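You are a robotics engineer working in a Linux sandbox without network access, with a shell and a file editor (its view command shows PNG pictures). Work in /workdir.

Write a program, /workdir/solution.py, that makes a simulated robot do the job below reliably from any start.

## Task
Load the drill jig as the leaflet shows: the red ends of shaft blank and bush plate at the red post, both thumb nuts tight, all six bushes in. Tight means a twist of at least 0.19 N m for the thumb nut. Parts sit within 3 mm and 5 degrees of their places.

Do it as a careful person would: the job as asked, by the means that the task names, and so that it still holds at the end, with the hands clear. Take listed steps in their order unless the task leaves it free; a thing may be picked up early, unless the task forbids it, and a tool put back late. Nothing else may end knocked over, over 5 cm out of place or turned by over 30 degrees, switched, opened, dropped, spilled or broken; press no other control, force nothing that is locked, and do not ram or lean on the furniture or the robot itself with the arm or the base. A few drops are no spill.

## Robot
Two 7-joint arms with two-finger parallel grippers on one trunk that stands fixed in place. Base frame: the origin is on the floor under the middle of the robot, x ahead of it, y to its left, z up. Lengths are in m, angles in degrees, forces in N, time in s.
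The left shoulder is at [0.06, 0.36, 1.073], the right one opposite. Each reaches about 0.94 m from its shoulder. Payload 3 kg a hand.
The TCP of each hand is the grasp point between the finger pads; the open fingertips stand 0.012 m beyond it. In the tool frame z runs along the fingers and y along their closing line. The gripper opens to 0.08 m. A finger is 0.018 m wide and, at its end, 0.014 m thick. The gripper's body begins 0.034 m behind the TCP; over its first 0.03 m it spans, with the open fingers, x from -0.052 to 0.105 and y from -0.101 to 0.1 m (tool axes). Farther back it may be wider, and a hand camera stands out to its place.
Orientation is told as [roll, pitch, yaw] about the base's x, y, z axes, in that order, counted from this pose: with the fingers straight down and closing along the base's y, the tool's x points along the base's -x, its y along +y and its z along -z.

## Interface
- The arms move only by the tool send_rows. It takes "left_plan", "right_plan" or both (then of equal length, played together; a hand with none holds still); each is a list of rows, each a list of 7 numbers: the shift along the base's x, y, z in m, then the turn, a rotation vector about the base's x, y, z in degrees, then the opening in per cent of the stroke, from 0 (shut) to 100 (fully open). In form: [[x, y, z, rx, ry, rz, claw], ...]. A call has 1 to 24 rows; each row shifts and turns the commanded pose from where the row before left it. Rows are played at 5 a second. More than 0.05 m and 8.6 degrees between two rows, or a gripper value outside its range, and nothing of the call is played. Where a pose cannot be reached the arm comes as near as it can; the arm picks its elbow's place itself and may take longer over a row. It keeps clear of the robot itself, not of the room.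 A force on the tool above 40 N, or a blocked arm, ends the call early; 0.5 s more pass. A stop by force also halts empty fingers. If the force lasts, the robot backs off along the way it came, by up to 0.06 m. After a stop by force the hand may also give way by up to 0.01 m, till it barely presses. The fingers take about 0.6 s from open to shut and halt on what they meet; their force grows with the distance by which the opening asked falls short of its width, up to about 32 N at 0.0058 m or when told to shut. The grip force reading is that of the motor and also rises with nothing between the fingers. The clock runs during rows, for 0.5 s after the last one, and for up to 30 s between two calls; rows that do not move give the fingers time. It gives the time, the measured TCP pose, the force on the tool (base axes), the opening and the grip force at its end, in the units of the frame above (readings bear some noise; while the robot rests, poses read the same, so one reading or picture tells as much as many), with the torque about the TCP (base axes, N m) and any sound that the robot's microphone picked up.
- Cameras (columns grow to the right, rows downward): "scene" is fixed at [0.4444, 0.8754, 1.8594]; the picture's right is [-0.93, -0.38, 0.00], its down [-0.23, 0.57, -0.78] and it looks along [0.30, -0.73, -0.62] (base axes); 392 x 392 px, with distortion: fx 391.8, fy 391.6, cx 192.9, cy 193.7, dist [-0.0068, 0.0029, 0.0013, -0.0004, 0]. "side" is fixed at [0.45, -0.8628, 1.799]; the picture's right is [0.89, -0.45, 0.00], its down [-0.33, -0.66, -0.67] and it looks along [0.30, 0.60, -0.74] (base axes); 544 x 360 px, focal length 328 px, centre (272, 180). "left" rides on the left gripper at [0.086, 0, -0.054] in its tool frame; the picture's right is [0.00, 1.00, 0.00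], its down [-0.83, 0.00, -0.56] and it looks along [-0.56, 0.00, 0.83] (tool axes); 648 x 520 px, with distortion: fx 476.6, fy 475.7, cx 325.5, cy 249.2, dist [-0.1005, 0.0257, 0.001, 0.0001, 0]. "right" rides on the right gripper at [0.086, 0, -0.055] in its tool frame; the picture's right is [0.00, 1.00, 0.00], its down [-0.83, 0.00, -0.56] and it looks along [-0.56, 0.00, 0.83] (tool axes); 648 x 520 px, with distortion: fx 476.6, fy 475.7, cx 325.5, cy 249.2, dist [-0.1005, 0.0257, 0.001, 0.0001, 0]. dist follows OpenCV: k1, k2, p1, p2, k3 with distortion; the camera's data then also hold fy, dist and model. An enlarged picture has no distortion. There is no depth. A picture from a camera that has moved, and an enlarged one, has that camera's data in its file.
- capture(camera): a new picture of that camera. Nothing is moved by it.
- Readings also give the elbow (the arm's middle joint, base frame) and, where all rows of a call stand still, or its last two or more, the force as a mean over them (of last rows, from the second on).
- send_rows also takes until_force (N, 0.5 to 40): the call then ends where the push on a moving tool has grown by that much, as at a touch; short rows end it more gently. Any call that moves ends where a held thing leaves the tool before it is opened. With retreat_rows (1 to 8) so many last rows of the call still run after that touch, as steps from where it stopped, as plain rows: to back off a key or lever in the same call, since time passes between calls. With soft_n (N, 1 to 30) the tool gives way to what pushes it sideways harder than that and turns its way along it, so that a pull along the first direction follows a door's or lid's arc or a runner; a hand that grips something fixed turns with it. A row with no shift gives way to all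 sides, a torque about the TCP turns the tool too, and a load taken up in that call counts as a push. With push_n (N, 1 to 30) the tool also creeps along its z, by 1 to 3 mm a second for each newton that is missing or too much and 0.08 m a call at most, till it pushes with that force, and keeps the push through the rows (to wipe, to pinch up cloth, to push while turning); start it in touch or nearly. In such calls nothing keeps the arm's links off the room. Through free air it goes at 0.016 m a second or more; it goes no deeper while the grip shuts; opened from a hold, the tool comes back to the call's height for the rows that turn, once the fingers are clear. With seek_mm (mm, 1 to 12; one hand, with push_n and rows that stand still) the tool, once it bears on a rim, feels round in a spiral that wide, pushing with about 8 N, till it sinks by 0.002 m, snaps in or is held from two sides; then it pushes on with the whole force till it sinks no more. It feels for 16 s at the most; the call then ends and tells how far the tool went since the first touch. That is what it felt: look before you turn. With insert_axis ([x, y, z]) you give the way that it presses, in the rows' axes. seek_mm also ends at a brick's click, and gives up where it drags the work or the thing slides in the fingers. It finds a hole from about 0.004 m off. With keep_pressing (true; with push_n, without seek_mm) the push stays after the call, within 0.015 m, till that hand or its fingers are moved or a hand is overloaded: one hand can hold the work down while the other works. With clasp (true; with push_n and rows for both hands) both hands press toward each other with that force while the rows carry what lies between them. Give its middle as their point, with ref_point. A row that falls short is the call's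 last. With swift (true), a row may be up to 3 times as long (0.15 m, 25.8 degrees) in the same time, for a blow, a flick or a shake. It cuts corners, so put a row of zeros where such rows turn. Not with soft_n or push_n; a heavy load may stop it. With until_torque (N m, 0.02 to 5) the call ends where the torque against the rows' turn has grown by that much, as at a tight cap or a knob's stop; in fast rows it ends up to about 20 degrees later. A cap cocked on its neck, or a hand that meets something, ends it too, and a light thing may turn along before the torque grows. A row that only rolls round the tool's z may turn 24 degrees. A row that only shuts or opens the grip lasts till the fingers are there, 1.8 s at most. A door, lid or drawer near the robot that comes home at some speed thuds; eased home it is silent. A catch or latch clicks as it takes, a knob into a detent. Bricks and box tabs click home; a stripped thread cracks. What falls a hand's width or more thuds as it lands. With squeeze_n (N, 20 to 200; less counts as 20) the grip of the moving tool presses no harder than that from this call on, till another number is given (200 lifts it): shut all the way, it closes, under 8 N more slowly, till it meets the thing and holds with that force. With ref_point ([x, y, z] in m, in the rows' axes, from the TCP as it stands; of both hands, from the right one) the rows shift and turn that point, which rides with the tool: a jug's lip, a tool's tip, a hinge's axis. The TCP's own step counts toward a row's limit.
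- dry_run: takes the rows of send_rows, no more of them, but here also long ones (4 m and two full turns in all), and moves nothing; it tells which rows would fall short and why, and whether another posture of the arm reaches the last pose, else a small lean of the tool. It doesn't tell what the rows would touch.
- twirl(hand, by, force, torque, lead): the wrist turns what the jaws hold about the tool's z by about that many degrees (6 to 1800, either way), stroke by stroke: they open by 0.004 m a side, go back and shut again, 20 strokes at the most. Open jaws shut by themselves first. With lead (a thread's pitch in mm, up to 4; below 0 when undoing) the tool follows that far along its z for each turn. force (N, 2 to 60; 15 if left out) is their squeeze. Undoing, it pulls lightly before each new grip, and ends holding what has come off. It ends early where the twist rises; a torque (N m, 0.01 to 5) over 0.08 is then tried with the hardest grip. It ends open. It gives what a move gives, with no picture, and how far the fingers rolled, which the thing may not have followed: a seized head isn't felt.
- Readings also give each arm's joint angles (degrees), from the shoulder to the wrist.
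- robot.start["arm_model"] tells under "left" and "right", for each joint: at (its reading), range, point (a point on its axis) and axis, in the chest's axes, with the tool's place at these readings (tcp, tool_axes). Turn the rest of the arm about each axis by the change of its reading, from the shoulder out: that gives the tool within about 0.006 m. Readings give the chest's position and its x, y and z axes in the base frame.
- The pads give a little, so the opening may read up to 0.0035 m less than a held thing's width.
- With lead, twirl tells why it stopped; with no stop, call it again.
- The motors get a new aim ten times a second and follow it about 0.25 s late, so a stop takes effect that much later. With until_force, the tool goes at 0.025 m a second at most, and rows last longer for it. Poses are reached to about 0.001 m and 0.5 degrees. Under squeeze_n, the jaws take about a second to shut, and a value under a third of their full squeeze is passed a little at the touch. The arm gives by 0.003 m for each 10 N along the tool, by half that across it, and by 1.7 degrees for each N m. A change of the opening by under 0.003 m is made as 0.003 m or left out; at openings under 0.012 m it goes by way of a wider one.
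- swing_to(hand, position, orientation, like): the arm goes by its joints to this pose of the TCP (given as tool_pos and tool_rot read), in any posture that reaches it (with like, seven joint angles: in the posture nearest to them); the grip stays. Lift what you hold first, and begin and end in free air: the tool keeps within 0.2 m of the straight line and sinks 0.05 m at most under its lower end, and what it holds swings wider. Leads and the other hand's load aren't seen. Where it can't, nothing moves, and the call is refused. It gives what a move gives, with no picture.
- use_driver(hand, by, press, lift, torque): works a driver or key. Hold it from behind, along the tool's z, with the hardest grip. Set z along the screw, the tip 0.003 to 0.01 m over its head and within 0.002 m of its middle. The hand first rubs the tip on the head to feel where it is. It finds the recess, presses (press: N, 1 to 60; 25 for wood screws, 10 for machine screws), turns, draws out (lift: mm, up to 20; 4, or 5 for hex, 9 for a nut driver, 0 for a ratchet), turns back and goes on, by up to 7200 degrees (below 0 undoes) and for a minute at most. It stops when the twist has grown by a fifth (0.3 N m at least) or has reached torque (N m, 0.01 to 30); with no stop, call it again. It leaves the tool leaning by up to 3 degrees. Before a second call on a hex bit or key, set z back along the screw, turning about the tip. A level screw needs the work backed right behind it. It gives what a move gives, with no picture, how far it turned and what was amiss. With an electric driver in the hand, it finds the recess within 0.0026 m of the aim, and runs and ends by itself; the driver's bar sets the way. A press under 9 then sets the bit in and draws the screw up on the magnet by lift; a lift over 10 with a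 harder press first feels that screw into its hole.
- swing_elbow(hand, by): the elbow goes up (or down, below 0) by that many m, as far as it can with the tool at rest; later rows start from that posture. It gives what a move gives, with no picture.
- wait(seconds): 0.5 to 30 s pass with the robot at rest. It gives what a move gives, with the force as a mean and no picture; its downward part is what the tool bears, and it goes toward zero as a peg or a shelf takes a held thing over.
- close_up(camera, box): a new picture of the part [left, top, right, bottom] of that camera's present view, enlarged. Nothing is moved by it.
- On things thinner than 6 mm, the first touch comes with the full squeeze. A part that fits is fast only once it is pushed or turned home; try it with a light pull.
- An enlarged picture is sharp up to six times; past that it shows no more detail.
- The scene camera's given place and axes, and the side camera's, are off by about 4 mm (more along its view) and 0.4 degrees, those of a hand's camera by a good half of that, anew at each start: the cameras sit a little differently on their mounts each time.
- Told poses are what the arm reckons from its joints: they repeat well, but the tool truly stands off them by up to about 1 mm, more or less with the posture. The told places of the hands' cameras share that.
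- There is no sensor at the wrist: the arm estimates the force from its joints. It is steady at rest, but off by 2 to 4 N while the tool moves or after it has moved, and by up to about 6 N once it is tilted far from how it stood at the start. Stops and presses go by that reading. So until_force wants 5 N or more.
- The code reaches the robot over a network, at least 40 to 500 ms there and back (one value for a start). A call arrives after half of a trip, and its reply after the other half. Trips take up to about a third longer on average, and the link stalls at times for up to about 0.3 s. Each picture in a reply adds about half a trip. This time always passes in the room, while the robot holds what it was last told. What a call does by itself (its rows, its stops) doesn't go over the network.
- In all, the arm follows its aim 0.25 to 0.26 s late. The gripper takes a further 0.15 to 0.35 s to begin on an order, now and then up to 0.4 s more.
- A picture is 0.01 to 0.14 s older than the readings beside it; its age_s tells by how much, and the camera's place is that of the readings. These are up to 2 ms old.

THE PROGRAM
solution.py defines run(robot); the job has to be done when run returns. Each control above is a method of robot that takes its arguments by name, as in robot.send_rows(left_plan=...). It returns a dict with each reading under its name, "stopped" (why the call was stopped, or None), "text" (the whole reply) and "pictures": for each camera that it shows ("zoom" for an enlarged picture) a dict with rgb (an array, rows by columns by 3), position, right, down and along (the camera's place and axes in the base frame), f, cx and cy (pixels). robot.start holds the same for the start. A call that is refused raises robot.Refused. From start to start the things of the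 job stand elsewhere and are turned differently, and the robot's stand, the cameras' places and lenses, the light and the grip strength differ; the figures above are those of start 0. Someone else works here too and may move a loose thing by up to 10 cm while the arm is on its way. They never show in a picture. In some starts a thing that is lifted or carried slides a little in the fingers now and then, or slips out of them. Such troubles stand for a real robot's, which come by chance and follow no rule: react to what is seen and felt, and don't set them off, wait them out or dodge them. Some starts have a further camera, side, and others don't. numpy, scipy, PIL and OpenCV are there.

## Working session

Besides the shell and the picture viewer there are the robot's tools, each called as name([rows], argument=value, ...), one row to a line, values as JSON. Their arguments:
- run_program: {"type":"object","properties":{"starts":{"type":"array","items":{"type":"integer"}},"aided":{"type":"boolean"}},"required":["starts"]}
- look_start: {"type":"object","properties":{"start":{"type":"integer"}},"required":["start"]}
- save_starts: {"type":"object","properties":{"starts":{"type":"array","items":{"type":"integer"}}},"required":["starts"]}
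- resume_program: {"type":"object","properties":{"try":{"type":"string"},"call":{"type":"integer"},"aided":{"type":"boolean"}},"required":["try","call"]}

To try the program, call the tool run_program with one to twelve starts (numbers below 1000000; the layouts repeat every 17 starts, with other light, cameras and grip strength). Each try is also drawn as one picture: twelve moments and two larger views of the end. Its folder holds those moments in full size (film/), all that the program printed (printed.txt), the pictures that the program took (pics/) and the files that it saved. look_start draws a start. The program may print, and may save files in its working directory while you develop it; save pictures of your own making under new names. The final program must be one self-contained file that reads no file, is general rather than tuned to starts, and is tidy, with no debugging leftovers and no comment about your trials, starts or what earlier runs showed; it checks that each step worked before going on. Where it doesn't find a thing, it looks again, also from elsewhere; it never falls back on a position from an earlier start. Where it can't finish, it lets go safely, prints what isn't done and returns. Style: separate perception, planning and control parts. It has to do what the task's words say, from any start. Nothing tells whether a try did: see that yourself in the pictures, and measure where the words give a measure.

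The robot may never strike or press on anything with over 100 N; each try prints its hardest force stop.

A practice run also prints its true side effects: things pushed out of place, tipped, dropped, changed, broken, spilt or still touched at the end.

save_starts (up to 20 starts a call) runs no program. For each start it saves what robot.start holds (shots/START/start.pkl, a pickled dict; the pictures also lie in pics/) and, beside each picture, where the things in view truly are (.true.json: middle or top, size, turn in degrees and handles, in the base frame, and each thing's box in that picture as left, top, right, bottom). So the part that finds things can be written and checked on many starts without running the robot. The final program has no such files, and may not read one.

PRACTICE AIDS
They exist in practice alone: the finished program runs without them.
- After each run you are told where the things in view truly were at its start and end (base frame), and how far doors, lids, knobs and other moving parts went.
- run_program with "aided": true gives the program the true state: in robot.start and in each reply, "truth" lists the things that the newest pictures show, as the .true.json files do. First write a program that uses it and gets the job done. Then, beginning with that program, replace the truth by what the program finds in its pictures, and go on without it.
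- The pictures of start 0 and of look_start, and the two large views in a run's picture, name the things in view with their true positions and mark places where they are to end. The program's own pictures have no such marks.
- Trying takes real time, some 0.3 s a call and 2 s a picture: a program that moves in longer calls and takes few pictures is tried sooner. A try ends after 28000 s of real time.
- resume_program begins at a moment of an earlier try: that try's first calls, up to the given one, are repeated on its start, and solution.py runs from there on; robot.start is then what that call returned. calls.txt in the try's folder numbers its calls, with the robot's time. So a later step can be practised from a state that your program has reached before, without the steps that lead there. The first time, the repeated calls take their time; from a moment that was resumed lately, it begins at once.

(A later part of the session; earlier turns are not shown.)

```bash
cd /workdir && cat dev/tq_head.py && echo ------- && cat solution.py | tail -60 && ls runs | tail -12 && cat src/50_plan.py | sed -n 1,140p
```

```text
import numpy as np
def run(robot):
    def go(rows,claw,**k):
        return robot.send_rows(right_plan=[[*map(float,r),claw] for r in rows],**k)
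    S=[0]*6; home=np.array(HOME)
    def centre(z=0,claw=45,off=(0,0)):
        d=go([S]*3,claw); goal=home+[*off,z]
        for _ in range(2): d=go([[*(0.85*(goal-d['right_tool_pos'])),-0.8*d['right_tool_rot'][0],-0.8*d['right_tool_rot'][1],0],S],claw)
        return d
    def yaw():
        d=robot.close_up(camera='right',box=[200,200,448,400]); return [t['yaw'] for t in d.get('truth',[]) if t['name']=='thumb nut' and abs(t['centre'][1]-home[1])<.01]
    def stroke(claw,by=60,n=12,**k):
        centre(); a=go([S]*6,claw,**k); d=go([[0,0,0,0,0,-by/n]]*n,claw,**k); go([S]*3,45); e=go([[0,0,0,0,0,by/10]]*10+[S],45)
        print('claw',claw,by,n,k,'grip %.1f'%(d['right_finger_force']),'T',a['right_wrist_torque'][2],d['right_wrist_torque'][2],'yaw',yaw())
    def top(push,gap=18,by=60,n=12):
        centre(0.014); c=gap/0.8; centre(0.0125,c); a=go([S]*8,c,push_n=push); d=go([[0,0,0,0,0,-by/n]]*n,c,push_n=push)
        go([[0,0,0.012,0,0,0],S],c); go([[0,0,0,0,0,by/10]]*10+[S],45)
        print('top',push,gap,'F',a['right_contact_force'],d['right_contact_force'],'z',d['right_tool_pos'][2],'gap',d['right_finger_gap'],'T',a['right_wrist_torque'][2],d['right_wrist_torque'][2],'yaw',yaw(),d['stopped'])
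-------
import numpy as np
def run(robot):
    def go(rows,claw,**k):
        return robot.send_rows(right_plan=[[*map(float,r),claw] for r in rows],**k)
    S=[0]*6; home=np.array(HOME)
    def centre(z=0,claw=45,off=(0,0)):
        d=go([S]*3,claw); goal=home+[*off,z]
        for _ in range(2): d=go([[*(0.85*(goal-d['right_tool_pos'])),-0.8*d['right_tool_rot'][0],-0.8*d['right_tool_rot'][1],0],S],claw)
        return d
    def yaw():
        d=robot.close_up(camera='right',box=[200,200,448,400]); return [t['yaw'] for t in d.get('truth',[]) if t['name']=='thumb nut' and abs(t['centre'][1]-home[1])<.01]
    def stroke(claw,by=60,n=12,**k):
        centre(); a=go([S]*6,claw,**k); d=go([[0,0,0,0,0,-by/n]]*n,claw,**k); go([S]*3,45); e=go([[0,0,0,0,0,by/10]]*10+[S],45)
        print('claw',claw,by,n,k,'grip %.1f'%(d['right_finger_force']),'T',a['right_wrist_torque'][2],d['right_wrist_torque'][2],'yaw',yaw())
    def top(push,gap=18,by=60,n=12):
        centre(0.014); c=gap/0.8; centre(0.0125,c); a=go([S]*8,c,push_n=push); d=go([[0,0,0,0,0,-by/n]]*n,c,push_n=push)
        go([[0,0,0.012,0,0,0],S],c); go([[0,0,0,0,0,by/10]]*10+[S],45)
        print('top',push,gap,'F',a['right_contact_force'],d['right_contact_force'],'z',d['right_tool_pos'][2],'gap',d['right_finger_gap'],'T',a['right_wrist_torque'][2],d['right_wrist_torque'][2],'yaw',yaw(),d['stopped'])
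    go([S]*3,45); go([[0,0,0.02,0,0,0]]*3+[S],45)
    d=go([[0,-0.0267,0,0,0,0]]*10+[S],45)
    go([[0,0,0,0,0,(d['right_joint angles'][6]+45)/15]]*15+[S],45)
    centre(0.03); d=centre(0.01); print(d['right_joint angles'],yaw())
    for _ in range(12): stroke(0,48,6)
    for _ in range(4): stroke(0,80,10)
HOME=[0.6215,-0.3643,0.8705]
028_start63
028_start64
028_start65
028_start66
028_start67
028_start68
028_start72
029_start68
030_start65
031_start65
032_start68
033_start68


# ======================================================================================
# Planning: grips, clearance and reach
# ======================================================================================

STROKE, FINGER_REACH = 80 * MM, 12 * MM
ROOMS_TO_PICK, ROOM_TO_LET_GO = ((4 * MM, 0.0), (2 * MM, 2.5)), 2.2 * MM
# Coming closer to something than a margin, and lower over it than the headroom, costs that much.
MARGINS, MARGIN_COSTS = np.array([12, 8, 4, 2, 0]) * MM, np.array([0.5, 1.5, 4.0, 14.0, math.inf])
FINGER_HEADROOM, BODY_HEADROOM = 0.9 * MM, np.array([8, 6, 4, 2.5, 1.5]) * MM
TRAVEL_HEADROOM, ROUGH_STRIDE = 12 * MM, 23
DETOUR_COST, EASY_COST, WORST_COST = 4.0, 17.0, 85.0


def hand_body():
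    """Points on the palm, the camera and the wrist, in the tool's axes."""
    palm = blocks(((-20, -101, -95), (20, 101, -34.5)), step=6 * MM)
    palm[:, 0] *= np.interp(palm[:, 2], (-90 * MM, -34.5 * MM), (1.6, 1.0))
    lens = block((-13 * MM, -13 * MM, -25 * MM), (13 * MM, 13 * MM, 0), 5 * MM) @ turn(Y, -34).T
    rest = blocks(((-53, -16, -80), (-29, 16, -45)), ((25, -13, -90), (80, 13, -63)), step=6 * MM)
    return np.vstack([palm, lens + [84 * MM, 0, -56 * MM], rest, drum(45 * MM, -0.2, -0.105, 12 * MM)])


HAND_BODY = hand_body()
FINGERS = np.vstack([block(*box, 3.5 * MM) for box in finger_boxes(2 * MM)])
FINGER_SHIFTS = np.sign(FINGERS) * Y / 2


def finger_skin(gap, stride=1):
    """Points on the fingers at an opening, or at each of an array of openings."""
    return FINGERS[::stride] + np.multiply.outer(gap - 2 * MM, FINGER_SHIFTS[::stride])


@dataclass(eq=False)
class Grip:
    """A way to hold a thing: the tool's pose in the thing's axes, and the width between the pads.

    With sweep, the tool stands that far off the thing's middle, and the fingers draw it in.
    A grip that isn't firm may let the thing swivel, and serves only to carry it to a free spot.
    """
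    tool: Pose
    width: float
    cost: float
    sweep: float = 0.0
    firm: bool = True

    @property
    def least_gap(self):
        """With the fingers closer than this, the thing isn't held this way."""
        return self.width - 3.5 * MM if self.firm else 5 * MM

    def gap(self, room):
        return self.width + 2 * (self.sweep + room)

    def gaps(self, room):
        """The openings that the fingers go through as they close."""
        return np.linspace(self.gap(room), self.width, 2 if np.max(self.sweep) > 3 * MM else 1)


def round_grips(radius, z0, z1):
    """Grips across a round wall that reaches from z0 to z1."""
    wall = np.linspace(z0, z1, 20)[:, None] * Z
    tilts = np.array([6, 12, 21, 30, 38, 45, 52, 60, 69, 90, 135, 142, 150])
    for tilt, back, aside in product([0, *tilts, *-tilts, 180], np.arange(2, 13, 1.5), (0, 3, -3, 6, -6, 8.5, -8.5)):
        rot = hand_rot(0, tilt)
        tool = Pose(wall.mean(axis=0) - rot @ [aside * MM, 0, back * MM], rot)
        x, _, z = tool.local(wall).T / MM
        held = ((np.abs(x) < 8.6) & (z < 11.6)).mean() * (z1 - z0) / MM
        if held > 4.2:
            cost = 0.25 * max(8 - held, 0) ** 2 + min(abs(tilt) / 15, 3) + abs(aside) / 4 + 0.1 * abs(back - 6.5)
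            yield Grip(tool, 2 * radius, cost)


def vee_grips():
    for yaw, half, cost in ((0, VEE_HALF[1], 0), (90, VEE_HALF[0], 2)):
        for tilt, back, aside in product(range(-180, 180, 5), (8, 11, 14, 17), (0, 5, -5)):
            rot = hand_rot(yaw, tilt)
            tool = Pose(VEE.middle - rot @ [aside * MM, 0, back * MM], rot)
            shallow = 0.05 * (back - 10) ** 2
            yield Grip(tool, 2 * half, cost + shallow + abs(aside) / 4 + min(abs(tilt) / 3, 12))


def bar_grips(heights_mm, width):
    for yaw, along, (index, height) in product((0, 180), range(-48, 49, 8), enumerate(heights_mm)):
        yield Grip(Pose([along * MM, 0, height * MM], hand_rot(yaw)), width, (along / 14) ** 2 + index ** 2)


def pinches(thing, rot, draws, count=80):
    """A stack of grips on a small thing, with the tool turned like this; the tools are in the base frame."""
    points = thing.pose(thing.kind.skin) @ rot
    low, high = points[:, 1].min(), points[:, 1].max()
    patches = points[points[:, 1] < low + 0.15 * MM], points[points[:, 1] > high - 0.15 * MM]
    ends = [patch.mean(axis=0) for patch in patches]
    aside, back, sweep = draws.uniform(-1, 1, (3, count))
    sweep *= abs(sweep) * (5 if thing.upright else 10) * MM
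    tcps = (ends[0] + ends[1]) / 2 + np.stack([8 * MM * aside, sweep, 6 * MM * back - 8 * MM], axis=1)
    on_pads = [np.minimum(9 * MM - abs(patch[:, :1] - tcps[:, 0]), 12 * MM - (patch[:, 2:] - tcps[:, 2]))
               for patch in patches]
    inside = np.minimum(*(on_pad.max(axis=0) for on_pad in on_pads)) / MM
    cost = 4 + angle_between(ends[1] - ends[0], Y) / 8 + angle_between(rot[:, 2], -Z) / 15 + abs(sweep) / (3 * MM)
    cost += np.where(inside > 1.5, 0.4 * np.maximum(4 - inside, 0) ** 2, math.inf) + 12 * (thing.kind is VEE)
    return Grip(Pose(tcps @ rot.T, [rot] * count), np.full(count, high - low), cost, abs(sweep), firm=False)


def by_cost(grips):
    return sorted(grips, key=lambda grip: grip.cost)


GRIPS = {
    VEE: by_cost(vee_grips()),
    SHAFT: by_cost(bar_grips((4, 6.5, 8.5), 2 * SHAFT_RADIUS)),
    PLATE: by_cost(bar_grips((14.5, 17, 20, 21), 2 * PLATE_HALF[1])),
    NUT: by_cost(round_grips(NUT_RADIUS, HUB_HEIGHT + 0.7 * MM, NUT_HEIGHT - 0.7 * MM)),
    BUSH: by_cost(round_grips(HEAD_RADIUS, SHANK_LENGTH + 0.7 * MM, BUSH_HEIGHT - 0.7 * MM)),
}
TURNING_GRIPS = [grip for grip in GRIPS[NUT] if grip.tool.rot[2, 2] < -0.999 and abs(grip.tool.pos[0]) < 1 * MM]


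@dataclass(eq=False)
class Step:
    """A step of the leaflet.

    seats are in the jig's axes, in the order to fill them. A thing first meets the jig at entry
    over its seat, is pushed in with push newtons, and may be let go any of shorts over its seat.
    """
    kind: Kind
    seats: list
    grips: list
    entry: float
    push: float
    shorts: tuple = (0.0,)


STEPS = [
    Step(VEE, [Pose([x, 0, POCKET_FLOOR]) for x in POCKET_X], GRIPS[VEE], DECK_TOP - POCKET_FLOOR, 10),
    Step(SHAFT, [Pose([0, 0, SHAFT_LEVEL])], GRIPS[SHAFT], GROOVE - 2 * MM, 7),
    Step(PLATE, [Pose([0, 0, SHOULDER_TOP])], GRIPS[PLATE], STUD_TOP - SHOULDER_TOP, 15),
    Step(NUT, [Pose([x, 0, PLATE_TOP]) for x in (POST_X, -POST_X)], TURNING_GRIPS, STUD_TOP - PLATE_TOP, 8,
         (THREAD_LENGTH,)),
```

```bash
cd /workdir && cat src/80_job.py && cat dev/dbg.py
```

```text
# ======================================================================================
# The job
# ======================================================================================

PARKED_LEFT = Pose([0.38, 0.45, 1.2], hand_rot(0))
OVERVIEWS = ((0.58, -0.27), (0.62, -0.08), (0.62, -0.46), (0.74, -0.27), (0.46, -0.2))
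# Views of the bench round the jig: the place looked at, from the jig's middle; yaw, tilt and distance.
SURVEY = ((-0.04, -0.22, 0, 22, 0.32), (-0.04, -0.10, 90, 5, 0.26), (-0.02, -0.20, 180, 10, 0.30),
          (-0.05, 0.0, 180, 34, 0.30), (0.0, 0.10, 180, 10, 0.28), (0.0, 0.24, 180, 12, 0.28),
          (-0.04, 0.07, 90, 10, 0.24), (-0.04, 0.06, 0, 0, 0.26), (-0.03, 0.26, 0, 0, 0.30),
          (-0.04, 0.31, -65, 20, 0.30), (0.0, 0.30, -90, 12, 0.26), (-0.04, 0.20, -65, 34, 0.30),
          (-0.04, -0.08, -85, 5, 0.24))
SPARE_ATTEMPTS = 12


class Job:
    def __init__(self, robot):
        self.robot, self.hand = robot, Hand(robot)
        self.open_seats = {step.kind: list(step.seats) for step in STEPS}
        self.looks_round, self.lost_at, self.failures, self.faults = 0, {}, [], []

    @property
    def bench(self):
        return self.hand.bench

    # ---- finding the things

    def find_jig(self):
        grid = Grid((0.3, -0.7), (1.0, 0.2), 3 * MM)
        for x, y in OVERVIEWS:
            self.hand.go_to_see(np.array([x, y, BENCH_HEIGHT]), 0, 22, 0.52)
            found = match_pattern(JIG, [self.hand.look()], grid, BENCH_HEIGHT, 1)
            if found and found[0][1] > 0.82:
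                return found[0][0]
        raise Setback("the jig is not to be seen")

    def survey_views(self, jig_place):
        """Views all round the jig; each further survey looks from somewhere else."""
        *shift, more_yaw = np.sin(np.array([2.4, 1.3, 4.0]) * self.looks_round) * [0.025, 0.025, 20]
        self.looks_round += 1
        self.hand.arm.opening, views = STROKE, []
        for dx, dy, yaw, tilt, distance in SURVEY:
            if self.hand.go_to_see(jig_place + [*np.add(shift, (dx, dy)), 10 * MM], yaw + more_yaw, tilt, distance):
                views.append(self.hand.look())
        return views

    def survey(self):
        """Map the bench, and find each part that isn't known yet."""
        if self.bench is None:
            rough = self.find_jig()
            views = self.survey_views(rough.pos)
            self.hand.bench = locate_jig(views, rough)
            if self.bench is None:
                raise Setback("the jig can't be measured")
        else:
            views = self.survey_views(self.bench.jig.pose.pos)
        self.bench.remap(views)
        for kind in self.open_seats:
            if self.missing(kind):
                self.look_for(kind, views)
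        self.bench.surveys += 1

    def troubles(self, thing):
        """How many attempts of this step have failed where the thing is."""
        return sum(norm(thing.middle - pose.pos) < 25 * MM for pose in self.failures)

    def missing(self, kind):
        """Whether too few things of this kind are known. One that keeps failing may be something else."""
        return sum(self.troubles(thing) < 3 for thing in self.bench.loose(kind)) < len(self.open_seats[kind])

    def look_for(self, kind, views):
        """Examine the likely places in turn; if a thing of this kind was lost, those nearest to it first."""
        candidates = self.bench.candidates(kind, views)
        if kind in self.lost_at:
            candidates = sorted(candidates, key=lambda candidate: norm((candidate.mark - self.lost_at[kind])[:2]))
        for candidate in candidates:
            self.examine(candidate, views)
            if not self.missing(kind):
                return

    def examine(self, candidate, wide_views=()):
        """Note the thing, if it lies about there. A small one needs close views, a long one those of a survey."""
        kind, bench = candidate.kind, self.bench
        if all(norm((thing.middle - candidate.middle)[:2]) > 10 * MM for thing in bench.loose(kind)):
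            thing = self.look_closely(candidate) if kind in SMALL_KINDS else bench.recognise(candidate, wide_views)
            if thing:
                bench.add(thing)

    def look_closely(self, thing):
        """The small thing that lies about there, or None. If it was at the rim of the views, look at it anew."""
        for _ in range(2):
            views, aim = self.hand.views_of(thing.kind, thing.pose), thing.middle
            thing = self.bench.recognise(thing, views)
            if thing is None or norm((thing.middle - aim)[:2]) < 12 * MM:
                break
        return thing

    def next_thing(self, kind):
        """The loose thing of this kind to go on with: one that lies on its side first, a troublesome one last."""
        def rank(thing):
            place = -thing.middle[2] if kind is BUSH else self.bench.distance_to_jig(thing)
            return self.troubles(thing), thing.upright, place

        for _ in range(2):
            if not self.bench.loose(kind):
                self.survey()
        if not self.bench.loose(kind):
            raise Setback(f"no {kind.name} is to be seen")
        return min(self.bench.loose(kind), key=rank)

    # ---- the steps

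    def sits_in(self, thing, seat):
        """Whether the thing is seen in its seat, from where the hand stands or else from nearby."""
        hand = self.hand
        return (is_seated(thing, [hand.look_round(thing.kind, seat)], seat, self.bench)
                or is_seated(thing, hand.views_of(thing.kind, seat), seat, self.bench))

    def seat_one(self, step, thing, transfer):
        hand = self.hand
        seat = hand.insert(step)
        tight = step.kind is NUT and hand.screw_down(seat)
        if hand.load:
            hand.let_go()
        hand.rise()
        if not self.sits_in(thing, seat):
            if not tight:
                raise Setback(f"the {step.kind.name} doesn't sit in its place")
            self.faults.append("a thumb nut is tight but doesn't seem to be down")
        elif step.kind is NUT and not tight:
            self.faults.append("a thumb nut is not tight")
        self.note_seated(thing, transfer.seat)

    def note_seated(self, thing, seat):
        thing.pose, thing.seated = self.bench.jig.pose @ seat, True
        self.open_seats[thing.kind].remove(seat)

    def carry_out(self, step, thing, transfer):
        self.hand.take(thing, transfer)
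        if transfer.seat is None:
            self.hand.set_down(transfer.target)
            self.look_again(thing)
        else:
            self.seat_one(step, thing, transfer)
        self.hand.arm.raise_elbow()

    def attempt(self, step, thing, transfer):
        """Carry out a transfer. After a setback, get the hand free and empty, look again, and give False."""
        hand = self.hand
        try:
            self.carry_out(step, thing, transfer)
            return True
        except Setback as setback:
            print(f"Setback: {setback}.")
        try:
            hand.rise(25 * MM)
            if hand.load:
                hand.set_down(hand.planner(thing).place_for(hand.load))
        except Setback as setback:
            print(f"Setback: {setback}.")
        if hand.load:
            raise Setback(f"the {step.kind.name} can't be put down")
        hand.arm.raise_elbow()
        self.look_again(thing)
        return False

    def look_again(self, thing):
        """Forget where a thing is, and look for it where it was last, then all round."""
        self.bench.things = [other for other in self.bench.things if other is not thing]
        self.lost_at[thing.kind] = thing.mark
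        self.examine(self.bench.fallen(thing))
        if self.missing(thing.kind):
            self.survey()

    def clear_tight_places(self, step):
        """Move aside, while the jig is still low, those of a later step's things that it would hem in."""
        for _ in range(3):
            moves = ((thing, self.hand.planner(thing).early_move(step)) for thing in self.bench.loose(step.kind))
            if all(self.attempt(step, thing, move) for thing, move in moves if move):
                return

    def do_step(self, step):
        """Fill the step's seats."""
        seats, self.failures = self.open_seats[step.kind], []
        for _ in range(2 * len(seats) + SPARE_ATTEMPTS):
            thing = self.next_thing(step.kind)
            seat = self.bench.seat_of(thing, seats)
            transfer = None if seat else self.hand.planner(thing).next_move(step, seats, self.failures)
            if seat:
                self.note_seated(thing, seat)
            elif transfer is None:
                print(f"Setback: the hand has no room at the {step.kind.name}.")
                self.failures.append(Pose(thing.middle))
                self.bench.things.remove(thing)
                self.survey()
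            elif not self.attempt(step, thing, transfer):
                self.failures.append(transfer.pick)
            if not seats:
                return
        raise Setback(f"too many attempts at the {step.kind.name} have failed")

    def clear_off(self):
        hand = self.hand
        if hand.load:
            hand.arm.feel_down(hand.arm.pose.shifted(-0.2 * Z), 6.0)
            hand.let_go()
        hand.arm.rise_clear()

    def run(self):
        try:
            Arm(self.robot, "left").move(PARKED_LEFT)
            self.survey()
            if any(map(self.missing, self.open_seats)):
                self.survey()
            for step in STEPS:
                if step.kind in (NUT, BUSH):
                    self.clear_tight_places(step)
            for step in STEPS:
                self.do_step(step)
        except (Setback, self.robot.Refused) as trouble:
            print(f"Stopped: {trouble}.")
        self.clear_off()
        self.faults += [f"{len(seats)} x {kind.name} not in place" for kind, seats in self.open_seats.items() if seats]
        print("Not done: " + "; ".join(self.faults) + "." if self.faults else "The jig is loaded.")


def run(robot):
    Job(robot).run()
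import pickle, time, traceback, functools
np.set_printoptions(precision=1, suppress=True, linewidth=170)
class Rec:
    def __init__(s, robot, save=True):
        s._r = robot; s.Refused = robot.Refused; s.start = robot.start; s.n = 0; s.npic = 0; s.t = 0; s.truth = {}; s.last = robot.start
        s._f = open('rec.pkl', 'wb') if save else None
        s.out = open('trace.txt', 'w') if save else None
        s._dump('start', {}, robot.start)
    def _dump(s, name, kw, d):
        e = dict(d)
        if e.get('pictures'): e['pictures'] = {k: {a: b for a, b in p.items() if a != 'rgb'} for k, p in e['pictures'].items()}
        if s._f: pickle.dump((name, kw, e), s._f); s._f.flush()
        if d.get('truth'): s.now = d['truth']
        if 't' in d: s.t = d['t']; s.last = d
    def __getattr__(s, name):
        f = getattr(s._r, name)
        def g(**kw):
            s.n += 1
            d = f(**kw); s._dump(name, kw, d)
            if d.get('pictures'): s.npic += 1
            if name in ('twirl',) or d.get('stopped') or kw.get('seek_mm') or 'sound' in d.get('text', '').lower() or 'heard' in d.get('text', '').lower():
                lines = [l for l in d['text'].split('\n') if l and not l.startswith(('left_', 'right_', 't:', 'chest', 'right joints', 'truth'))]
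                say(name, {k: v for k, v in kw.items() if 'plan' not in k}, ' | '.join(lines).replace('the commanded pose now lies on the row\'s line, as far along as the tool got','').replace('the commanded pose is now the measured one','').replace('the force on the tool changed by as much as was asked','FORCE').replace('(right hand)','')[:200], 'z %.1f' % (d['right_tool_pos'][2] * 1000) if 'right_tool_pos' in d else '')
            return d
        return g
R = None
import builtins
def say(*a): builtins.print(f'[{R.n} p{R.npic} {R.t:.0f}s]', *a, flush=True, file=R.out)
def print(*a): say('##', *a); builtins.print(f'[{R.n}]', *a)
def ps(p): return f'{p.pos*1000} {Rotation.from_matrix(p.rot).as_euler("ZYX", degrees=True)}'
import warnings; warnings.filterwarnings('ignore', message='Gimbal')
def ts(p): return f'{p.pos*1000} {hand_angles(p.rot)}'
def vs_truth(th):
    c = [t for t in getattr(R, 'now', []) if t['name'] == th.kind.name and 'centre' in t]
    if not c: return ''
    t = min(c, key=lambda t: norm(t['centre'] - th.middle))
    return f'err {(th.middle - t["centre"])*1000} tilt {t["tilt"]} yaw {t["yaw"]}'
def th_s(th): return 'None' if th is None else f'{th.kind.name} {th.middle*1000} up {th.pose.rot[2,2]:.2f} s{th.support:.2f} {vs_truth(th)}'
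def tr_s(t):
    if t is None: return 'NONE'
    return 'c%.1f g%.1f sw%.0f firm %d seat %s room%.0f sh%.0f pick %s place %s tool %s' % (t.cost, t.grip.cost,t.grip.sweep*1000,  t.grip.firm, t.seat and round(t.seat.pos[0]*1000), t.room*1000, t.short*1000, np.round(hand_angles(t.pick.rot)), np.round(hand_angles((t.target@t.grip.tool).rot)), np.round(t.grip.tool.pos*1000, 1)[::2])
def trace(owner, name, after):
    f = owner[name] if isinstance(owner, dict) else getattr(owner, name)
    def g(*a, **k):
        t0 = time.process_time(); r = f(*a, **k); dt = time.process_time() - t0
        try:
            m = after(r, *a, **k)
            if m: say(name, m, f'({dt:.0f}s)' if dt > 3 else '')
        except Exception: traceback.print_exc()
        return r
    if isinstance(owner, dict): owner[name] = g
    else: setattr(owner, name, g)
G = globals()
trace(G, 'locate_jig', lambda r, views, rough: r and ps(r.jig.pose) + f' mount {(views[0].camera.mount.pos-views[0].camera.told.pos)*1000}')
trace(Bench, 'recognise', lambda r, s, th, views: f'{th.kind.name} guess {th.mark*1000} -> {th_s(r)}' + (f' col {colour_share(r.kind, r.pose[None], views)[0]:.2f}' if r else ' ' + vs_truth(th)))
trace(Bench, 'remap', lambda r, s, views: f'{len(views)} views')
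trace(Bench, 'correction', lambda r, s, *a: f'{(r(s.jig.pose.pos)-s.jig.pose.pos)*1000} yaw {heading(r.axis(0)):.2f}')
_ft = fit_thing
def fit_thing(kind, views, pose, *a, **k):
    r = _ft(kind, views, pose, *a, **k)
    if tuple(k.get('slack', ())) == (3, 3, 0.4, 0, 0, 4): say('again', len(views), th_s(r))
    return r
_co = Job.carry_out
def co(s, step, thing, t): say('PLAN', th_s(thing) + ' :: ' + tr_s(t)); return _co(s, step, thing, t)
Job.carry_out = co
trace(Hand, 'take', lambda r, s, *a: f'gap {s.load.gap*1000:.1f} hold {ps(s.load.hold)} joints {s.arm.joints}')
trace(G, 'fit_held', lambda r, kind, view, hold: r and f'{kind.name} moved {(r(kind.middle)-hold(kind.middle))*1000} {turn_vector(r.rot@hold.rot.T)} {vs_truth(Thing(kind, view.tool@r))}' or 'none')
trace(Hand, 'insert', lambda r, s, *a: f'off goal {((s.arm.pose@s.load.hold).pos-r.pos)*1000} F {np.array(R.last["right_contact_force"])}')
trace(Hand, 'set_down', lambda r, s, target: ps(target))
trace(Hand, 'screw_down', lambda r, *a: str(r))
trace(Arm, 'twist', lambda r, s, *a, **k: f'{a} z {s.pose.pos[2]*1000:.1f} gap {s.gap*1000:.1f}')
trace(G, 'is_seated', lambda r, th, views, seat, *a: f'{r} {vs_truth(Thing(th.kind, seat))}')
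_la = Job.look_for
def la(s, kind, views):
    if R.out:
        b = s.bench; c = s.hand.camera
        pickle.dump(dict(jig=(b.jig.pose.pos, b.jig.pose.rot), z=b.z, clutter=b.clutter, area=b.area, things=[(t.kind.name, t.pose.pos, t.pose.rot, t.seated) for t in b.things if t is not b.jig], mount=(c.mount.pos, c.mount.rot)), open(f'st_{R.n}.pkl', 'wb')) if b.surveys else None
    return _la(s, kind, views)
Job.look_for = la
def run(robot, save=True):
    global R, JOB
    R = Rec(robot, save)
    try:
        JOB = Job(R); JOB.run()
    except Exception:
        if not save: raise
        say(traceback.format_exc()); builtins.print('CRASH', traceback.format_exc()[-300:])
    say('end, cpu %.0f' % time.process_time())
```

```bash
cd /workdir && cat runs/032_start68/printed.txt | head -40; echo; cat runs/033_start68/printed.txt | head -30; tail -5 runs/032_start68/calls.txt; sed -n 140,260p src/50_plan.py
```

```text
[43.4, 17.9, -44.7, 123.6, 17.8, 44.7, 17.4]
[27.1, 21.0, -27.4, 124.1, 15.3, 38.3, -87.8] [-122.0]
claw 0 96 4 {} grip 19.5 T 0.04 0.02 yaw [-124.0]
claw 0 96 4 {} grip 20.4 T -0.15 0.2 yaw [-124.0]
claw 0 96 4 {} grip 19.2 T 0.08 -0.15 yaw [-126.0]
claw 0 96 4 {} grip 19.9 T -0.06 -0.09 yaw [-126.0]
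claw 0 100 24 {} grip 19.6 T -0.06 0.14 yaw [-127.0]
claw 0 100 24 {} grip 20.3 T 0.0 0.2 yaw [-127.0]
claw 0 100 24 {} grip 20.3 T -0.13 0.19 yaw [-127.0]
shut turning 20.0 [-128.0]
shut turning 19.9 [-128.0]
shut turning 20.1 [-128.0]
pry 4 20.2 [-128.0] None
pry -4 20.7 [-128.0] None
pry 6 20.4 [-128.0] None
claw 0 192 8 {} grip 19.8 T -0.05 0.04 yaw [-128.0]
Traceback (most recent call last):
  File "solution.py", line 34, in run
    for _ in range(4): stroke(0,192,8)
                       ~~~~~~^^^^^^^^^
  File "solution.py", line 13, in stroke
    centre(); a=go([S]*6,claw,**k); d=go([[0,0,0,0,0,-by/n]]*n,claw,**k); go([S]*3,45); e=go([[0,0,0,0,0,by/10]]*10+[S],45)
    ~~~~~~^^
  File "solution.py", line 8, in centre
    for _ in range(2): d=go([[*(0.85*(goal-d['right_tool_pos'])),-0.8*d['right_tool_rot'][0],-0.8*d['right_tool_rot'][1],0],S],claw)
                         ~~^^^^^^^^^^^^^^^^^^^^^^^^^^^^^^^^^^^^^^^^^^^^^^^^^^^^^^^^^^^^^^^^^^^^^^^^^^^^^^^^^^^^^^^^^^^^^^^^^^^^^^^^^
  File "solution.py", line 4, in go
    return robot.send_rows(right_plan=[[*map(float,r),claw] for r in rows],**k)
           ~~~~~~~~~~~~~~~^^^^^^^^^^^^^^^^^^^^^^^^^^^^^^^^^^^^^^^^^^^^^^^^^^^^^
Refused: row 1 steps farther than a row can; nothing moved

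[33.3, 22.1, -33.7, 124.4, 19.6, 38.5, -46.0] [-122.0]
claw 0 48 6 {} grip 19.5 T 0.07 -0.02 yaw [-122.0]
claw 0 48 6 {} grip 20.1 T -0.06 0.07 yaw [-122.0]
claw 0 48 6 {} grip 19.8 T 0.04 -0.02 yaw [-122.0]
claw 0 48 6 {} grip 20.5 T 0.08 0.0 yaw [-123.0]
claw 0 48 6 {} grip 20.0 T 0.15 -0.12 yaw [-123.0]
claw 0 48 6 {} grip 19.5 T 0.04 -0.11 yaw [-123.0]
claw 0 48 6 {} grip 20.1 T 0.05 0.0 yaw [-123.0]
claw 0 48 6 {} grip 20.2 T -0.05 -0.14 yaw [-123.0]
claw 0 48 6 {} grip 20.2 T 0.14 -0.11 yaw [-123.0]
claw 0 48 6 {} grip 20.2 T 0.03 -0.09 yaw [-123.0]
claw 0 48 6 {} grip 19.8 T 0.19 -0.02 yaw [-123.0]
claw 0 48 6 {} grip 20.1 T -0.01 0.09 yaw [-123.0]
claw 0 80 10 {} grip 19.8 T 0.04 0.06 yaw [-123.0]
claw 0 80 10 {} grip 20.4 T 0.12 0.03 yaw [-124.0]
claw 0 80 10 {} grip 19.5 T -0.1 -0.07 yaw [-124.0]
claw 0 80 10 {} grip 20.0 T 0.02 -0.05 yaw [-124.0]
467 1529.7 s send_rows
468 1532.8 s send_rows
469 1532.8 s close_up
470 1534.1 s send_rows
471 1535.1 s send_rows
         (THREAD_LENGTH,)),
    Step(BUSH, [Pose([x, 0, PLATE_TOP - SHANK_LENGTH]) for x in BUSH_HOLE_X], GRIPS[BUSH], SHANK_LENGTH, 10,
         (0.0, 2 * MM, 4 * MM)),
]


class Reach:
    """Which tool poses suit the arm."""

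    WRIST_BACK, WRIST_ASIDE, WRIST_RADIUS = 0.207, 0.088, 0.07

    def __init__(self, shoulder):
        self.shoulder = shoulder

    def wrist(self, tool):
        """Where the forearm ends."""
        along = tool.axis(2)
        behind = tool.pos - self.WRIST_BACK * along
        inward = self.shoulder - behind
        return behind + self.WRIST_ASIDE * unit(inward - (inward * along).sum(axis=-1, keepdims=True) * along)

    def middle_yaw(self, tool):
        """The yaw at which the last joint is in the middle of its range."""
        return heading(tool.pos - self.shoulder) + 45

    def angles(self, tool):
        """The tool's yaw, tilt and roll; of the yaws a full turn apart, the one that the last joint can give."""
        angles, middle = hand_angles(tool.rot), self.middle_yaw(tool)
        angles[0] = middle + wrap(angles[0] - middle)
        return angles

    def stretch(self, tool):
        return np.linalg.norm(self.wrist(tool) - self.shoulder, axis=-1)

    def between(self, start, goal, shares):
        """Poses on the way from start to goal; it is straight unless that leads out of reach."""
        first, last = self.angles(start), self.angles(goal)
        most = max(0.68, self.stretch(start), self.stretch(goal))
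        poses = [Pose(start.pos + share * (goal.pos - start.pos), hand_rot(*(first + share * (last - first))))
                 for share in shares]
        return [pose.shifted(max(self.stretch(pose) - most, 0) * unit(self.shoulder - self.wrist(pose)) * [1, 1, 0])
                for pose in poses]

    def cost(self, tool):
        stretch = self.stretch(tool)
        twist = abs(wrap(heading(tool.axis(1)) - 90 - self.middle_yaw(tool)))
        cost = np.maximum(stretch - 0.66, 0) / (10 * MM) + np.maximum(twist - 135, 0) / 10
        return np.where((0.2 < stretch) & (stretch < 0.703) & (twist < 158), cost, math.inf)

    def poses_to_see(self, camera, point, yaw, tilt, distance):
        """The tool poses in reach that show point, those nearest to this yaw, tilt and distance first."""
        ways = product(range(-180, 180, 15), (0, 12, -12, 24), (0, 0.04))
        poses = [(camera.tool_to_see(point, hand_rot(yaw + more_yaw, tilt + more_tilt), distance + farther),
                  abs(more_yaw) / 60 + abs(more_tilt) / 4 + farther / 0.02) for more_yaw, more_tilt, farther in ways]
        costs = [cost + self.cost(pose) for pose, cost in poses]
        return [poses[index][0] for index in np.argsort(costs, kind="stable") if costs[index] < math.inf]


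@dataclass(eq=False)
class Transfer:
    """A thing's way from source to target; both poses are spun to suit the grip.

    seat is the step's seat that target stands for, or None for a place on the bench.
    """
    grip: Grip
    source: Pose
    target: Pose
    seat: Pose
    room: float
    short: float
    cost: float

    @property
    def pick(self):
        return self.source @ self.grip.tool

    @property
    def way_up(self):
        """The direction that the fingers come from: above, or along the faces of a thing that leans."""
        closing = self.pick.axis(1) * self.grip.firm
        return unit(Z - closing[2] * closing)


def cost_of(transfer):
    return transfer.cost if transfer else WORST_COST


class Planner:
    """Plans for one thing among the others as they now stand."""

    def __init__(self, bench, reach, thing=None):
        self.bench, self.reach, self.thing = bench, reach, thing
        heights = bench.heights(without=thing)
        self.tops = np.stack([bench.z + grown(heights, margin) for margin in MARGINS], axis=-1)
        self.spins = np.array([turn(Z, spin) for spin in (thing.kind.spins if thing else (0,))])
        self.known_holds = {}

    def headroom(self, points):
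        """For each margin, how far the lowest of these points is over what lies under it."""
        return (points[..., 2:] - self.tops[self.bench.grid.cells_of(points)]).min(axis=-2)

    def wrist_is_clear(self, tools):
        return self.headroom(self.reach.wrist(tools)[..., None, :])[..., 0] > self.reach.WRIST_RADIUS

    def costs_of(self, tools, gaps, stride=1):
        """How awkward each of a stack of tool poses is; infinite if it is out of reach or touches something.

        A stride over one tries only some of the hand's points, and so gives a lower bound.
        """
        lean = np.degrees(np.arccos(np.clip(-tools.rot[:, 2, 2], -1, 1)))
        costs = self.reach.cost(tools) + np.maximum(lean - 35, 0) / 10 + 5 * abs(tools.rot[:, 2, 1])
        fingers = np.concatenate([finger_skin(gap, stride) for gap in gaps], axis=-2)
        for skin, least in ((fingers, FINGER_HEADROOM), (HAND_BODY[::stride], BODY_HEADROOM)):
            costs += np.where(self.headroom(tools.each(skin)) < least, MARGIN_COSTS, 0).sum(axis=1)
        camera_looks_down = tools.rot[:, 2, 0] > -0.64
        return np.where(self.wrist_is_clear(tools) & camera_looks_down, costs, math.inf)

    def holds(self, pose, grip, room, lift=0.0, spun=True):
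        """The best spins of a pose at which the hand has room for this grip: cost, spun pose and tool pose."""
        key = pose, grip, room, lift
        if key not in self.known_holds:
```

```bash
cd /workdir && grep -E "twirl|twist|screw_down" runs/028_start68/trace.txt | cut -c1-260; echo; for s in 59 72 65; do echo $s; grep -E "twirl|twist|screw_down" runs/028_start$s/trace.txt | cut -c1-220; done
```

```text
[226 p74 516s] twirl {'hand': 'right', 'by': 1500, 'force': 40, 'torque': 0.21, 'lead': 1.25} fingers rolled: 1090.0 | strokes: 7 z 875.5
[233 p74 586s] twirl {'hand': 'right', 'by': 1500, 'force': 40, 'torque': 0.21, 'lead': 1.25} fingers rolled: 940.0 | strokes: 6 z 869.9
[236 p74 613s] twirl {'hand': 'right', 'by': 1500, 'force': 40, 'torque': 0.21, 'lead': 1.25} fingers rolled: 136.0 | strokes: 3 | stopped: the twist at the wrist rose to the torque asked for z 872.6
[239 p74 622s] twist (-100,) z 870.5 gap 25.4 
[243 p74 640s] twirl {'hand': 'right', 'by': 1500, 'force': 40, 'torque': 0.21, 'lead': 1.25} fingers rolled: 22.0 | strokes: 2 | stopped: the twist at the wrist rose to the torque asked for z 873.1
[244 p74 641s] screw_down True 
[269 p78 745s] twirl {'hand': 'right', 'by': 1500, 'force': 40, 'torque': 0.21, 'lead': 1.25} fingers rolled: 1040.0 | strokes: 7 z 875.0
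[272 p78 811s] twirl {'hand': 'right', 'by': 1500, 'force': 40, 'torque': 0.21, 'lead': 1.25} fingers rolled: 940.0 | strokes: 6 z 870.3
[279 p78 852s] twirl {'hand': 'right', 'by': 1500, 'force': 40, 'torque': 0.21, 'lead': 1.25} fingers rolled: 214.0 | strokes: 4 | stopped: the twist at the wrist rose to the torque asked for z 872.3
[284 p78 862s] twist (-100,) z 870.3 gap 25.4 
[289 p78 903s] twirl {'hand': 'right', 'by': 1500, 'force': 40, 'torque': 0.21, 'lead': 1.25} fingers rolled: 261.0 | strokes: 4 | stopped: the twist at the wrist rose to the torque asked for z 872.6
[292 p78 911s] twist (-100,) z 870.2 gap 25.4 
[296 p78 988s] twirl {'hand': 'right', 'by': 1500, 'force': 40, 'torque': 0.21, 'lead': 1.25} fingers rolled: 473.0 | strokes: 9 | stopped: the twist at the wrist rose to the torque asked for z 873.3
[299 p78 997s] twist (-100,) z 870.3 gap 25.1 
[305 p78 1072s] twirl {'hand': 'right', 'by': 1500, 'force': 40, 'torque': 0.21, 'lead': 1.25} fingers rolled: 801.0 | strokes: 7 z 873.8
[312 p78 1111s] twirl {'hand': 'right', 'by': 1500, 'force': 40, 'torque': 0.21, 'lead': 1.25} fingers rolled: 61.0 | strokes: 4 | stopped: the twist at the wrist rose to the torque asked for z 872.5
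[315 p78 1121s] twist (-100,) z 870.2 gap 24.8 
[318 p78 1161s] twirl {'hand': 'right', 'by': 1500, 'force': 40, 'torque': 0.21, 'lead': 1.25} fingers rolled: 264.0 | strokes: 4 | stopped: the twist at the wrist rose to the torque asked for z 873.3
[322 p78 1171s] twist (-100,) z 870.2 gap 24.8 
[325 p78 1211s] twirl {'hand': 'right', 'by': 1500, 'force': 40, 'torque': 0.21, 'lead': 1.25} fingers rolled: 278.0 | strokes: 4 | stopped: the twist at the wrist rose to the torque asked for z 874.4
[328 p78 1221s] twist (-100,) z 869.9 gap 24.8 
[334 p78 1294s] twirl {'hand': 'right', 'by': 1500, 'force': 40, 'torque': 0.21, 'lead': 1.25} fingers rolled: 801.0 | strokes: 7 z 876.6
[338 p78 1318s] twirl {'hand': 'right', 'by': 1500, 'force': 40, 'torque': 0.21, 'lead': 1.25} fingers rolled: 2.0 | strokes: 2 | stopped: the twist at the wrist rose to the torque asked for z 872.8
[342 p78 1328s] twist (-100,) z 870.9 gap 24.8 
[349 p78 1347s] twirl {'hand': 'right', 'by': 1500, 'force': 40, 'torque': 0.21, 'lead': 1.25} fingers rolled: 0.0 | strokes: 2 | stopped: the twist at the wrist rose to the torque asked for z 873.1
[350 p78 1348s] screw_down True 

59
[205 p58 466s] twirl {'hand': 'right', 'by': 1500, 'force': 40, 'torque': 0.227, 'lead': 1.25} fingers rolled: 1040.0 | strokes: 7 z 878.1
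[211 p58 535s] twirl {'hand': 'right', 'by': 1500, 'force': 40, 'torque': 0.227, 'lead': 1.25} fingers rolled: 950.0 | strokes: 6 z 871.8
[216 p58 564s] twirl {'hand': 'right', 'by': 1500, 'force': 40, 'torque': 0.227, 'lead': 1.25} fingers rolled: 172.0 | strokes: 3 | stopped: the twist at the wrist rose to the torque asked for z 873.1
[223 p58 579s] twist (-100,) z 872.3 gap 24.9 
[230 p58 598s] twirl {'hand': 'right', 'by': 1500, 'force': 40, 'torque': 0.227, 'lead': 1.25} fingers rolled: 2.0 | strokes: 2 | stopped: the twist at the wrist rose to the torque asked for z 874.9
[231 p58 599s] screw_down True 
[254 p62 699s] twirl {'hand': 'right', 'by': 1500, 'force': 40, 'torque': 0.23500000000000001, 'lead': 1.25} fingers rolled: 1040.0 | strokes: 7 z 877.4
[259 p62 766s] twirl {'hand': 'right', 'by': 1500, 'force': 40, 'torque': 0.23500000000000001, 'lead': 1.25} fingers rolled: 940.0 | strokes: 6 z 870.6
[265 p62 798s] twirl {'hand': 'right', 'by': 1500, 'force': 40, 'torque': 0.23500000000000001, 'lead': 1.25} fingers rolled: 172.0 | strokes: 3 | stopped: the twist at the wrist rose to the torque asked for z 873.4
[272 p62 813s] twist (-100,) z 871.7 gap 25.3 
[279 p62 832s] twirl {'hand': 'right', 'by': 1500, 'force': 40, 'torque': 0.23500000000000001, 'lead': 1.25} fingers rolled: 17.0 | strokes: 2 | stopped: the twist at the wrist rose to the torque asked for z 873.9
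[280 p62 833s] screw_down True 
72
[190 p54 510s] twirl {'hand': 'right', 'by': 1500, 'force': 40, 'torque': 0.227, 'lead': 1.25} fingers rolled: 1060.0 | strokes: 7 z 877.3
[197 p54 580s] twirl {'hand': 'right', 'by': 1500, 'force': 40, 'torque': 0.227, 'lead': 1.25} fingers rolled: 940.0 | strokes: 6 z 869.9
[200 p54 609s] twirl {'hand': 'right', 'by': 1500, 'force': 40, 'torque': 0.227, 'lead': 1.25} fingers rolled: 172.0 | strokes: 3 | stopped: the twist at the wrist rose to the torque asked for z 872.7
[206 p54 623s] twist (-100,) z 870.8 gap 24.8 
[210 p54 641s] twirl {'hand': 'right', 'by': 1500, 'force': 40, 'torque': 0.227, 'lead': 1.25} fingers rolled: 28.0 | strokes: 2 | stopped: the twist at the wrist rose to the torque asked for z 873.8
[211 p54 642s] screw_down True 
[232 p58 741s] twirl {'hand': 'right', 'by': 1500, 'force': 40, 'torque': 0.23199999999999998, 'lead': 1.25} fingers rolled: 1030.0 | strokes: 7 z 875.4
[236 p58 808s] twirl {'hand': 'right', 'by': 1500, 'force': 40, 'torque': 0.23199999999999998, 'lead': 1.25} fingers rolled: 940.0 | strokes: 6 z 869.8
[242 p58 848s] twirl {'hand': 'right', 'by': 1500, 'force': 40, 'torque': 0.23199999999999998, 'lead': 1.25} fingers rolled: 224.0 | strokes: 4 | stopped: the twist at the wrist rose to the torque asked for z 872.7
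[248 p58 860s] twist (-100,) z 870.6 gap 25.3 
[252 p58 877s] twirl {'hand': 'right', 'by': 1500, 'force': 40, 'torque': 0.23199999999999998, 'lead': 1.25} fingers rolled: 22.0 | strokes: 2 | stopped: the twist at the wrist rose to the torque asked for z 873.5
[253 p58 878s] screw_down True 
65
[220 p62 594s] twirl {'hand': 'right', 'by': 1500, 'force': 40, 'torque': 0.3, 'lead': 1.25} fingers rolled: 1070.0 | strokes: 7 z 876.2
[227 p62 664s] twirl {'hand': 'right', 'by': 1500, 'force': 40, 'torque': 0.3, 'lead': 1.25} fingers rolled: 940.0 | strokes: 6 z 868.9
[234 p62 698s] twirl {'hand': 'right', 'by': 1500, 'force': 40, 'torque': 0.3, 'lead': 1.25} fingers rolled: 182.0 | strokes: 3 | stopped: the twist at the wrist rose to the torque asked for z 872.5
[240 p62 713s] twist (-100,) z 870.8 gap 24.6 
[245 p62 730s] twirl {'hand': 'right', 'by': 1500, 'force': 40, 'torque': 0.3, 'lead': 1.25} fingers rolled: 2.0 | strokes: 2 | stopped: the twist at the wrist rose to the torque asked for z 872.8
[246 p62 732s] screw_down True 
[269 p66 837s] twirl {'hand': 'right', 'by': 1500, 'force': 40, 'torque': 0.3, 'lead': 1.25} fingers rolled: 1040.0 | strokes: 7 z 876.4
[273 p66 905s] twirl {'hand': 'right', 'by': 1500, 'force': 40, 'torque': 0.3, 'lead': 1.25} fingers rolled: 940.0 | strokes: 6 z 870.1
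[280 p66 939s] twirl {'hand': 'right', 'by': 1500, 'force': 40, 'torque': 0.3, 'lead': 1.25} fingers rolled: 172.0 | strokes: 3 | stopped: the twist at the wrist rose to the torque asked for z 872.7
[287 p66 956s] twist (-100,) z 870.7 gap 24.6 
[292 p66 974s] twirl {'hand': 'right', 'by': 1500, 'force': 40, 'torque': 0.3, 'lead': 1.25} fingers rolled: 0.0 | strokes: 2 | stopped: the twist at the wrist rose to the torque asked for z 872.6
[293 p66 975s] screw_down True 
```

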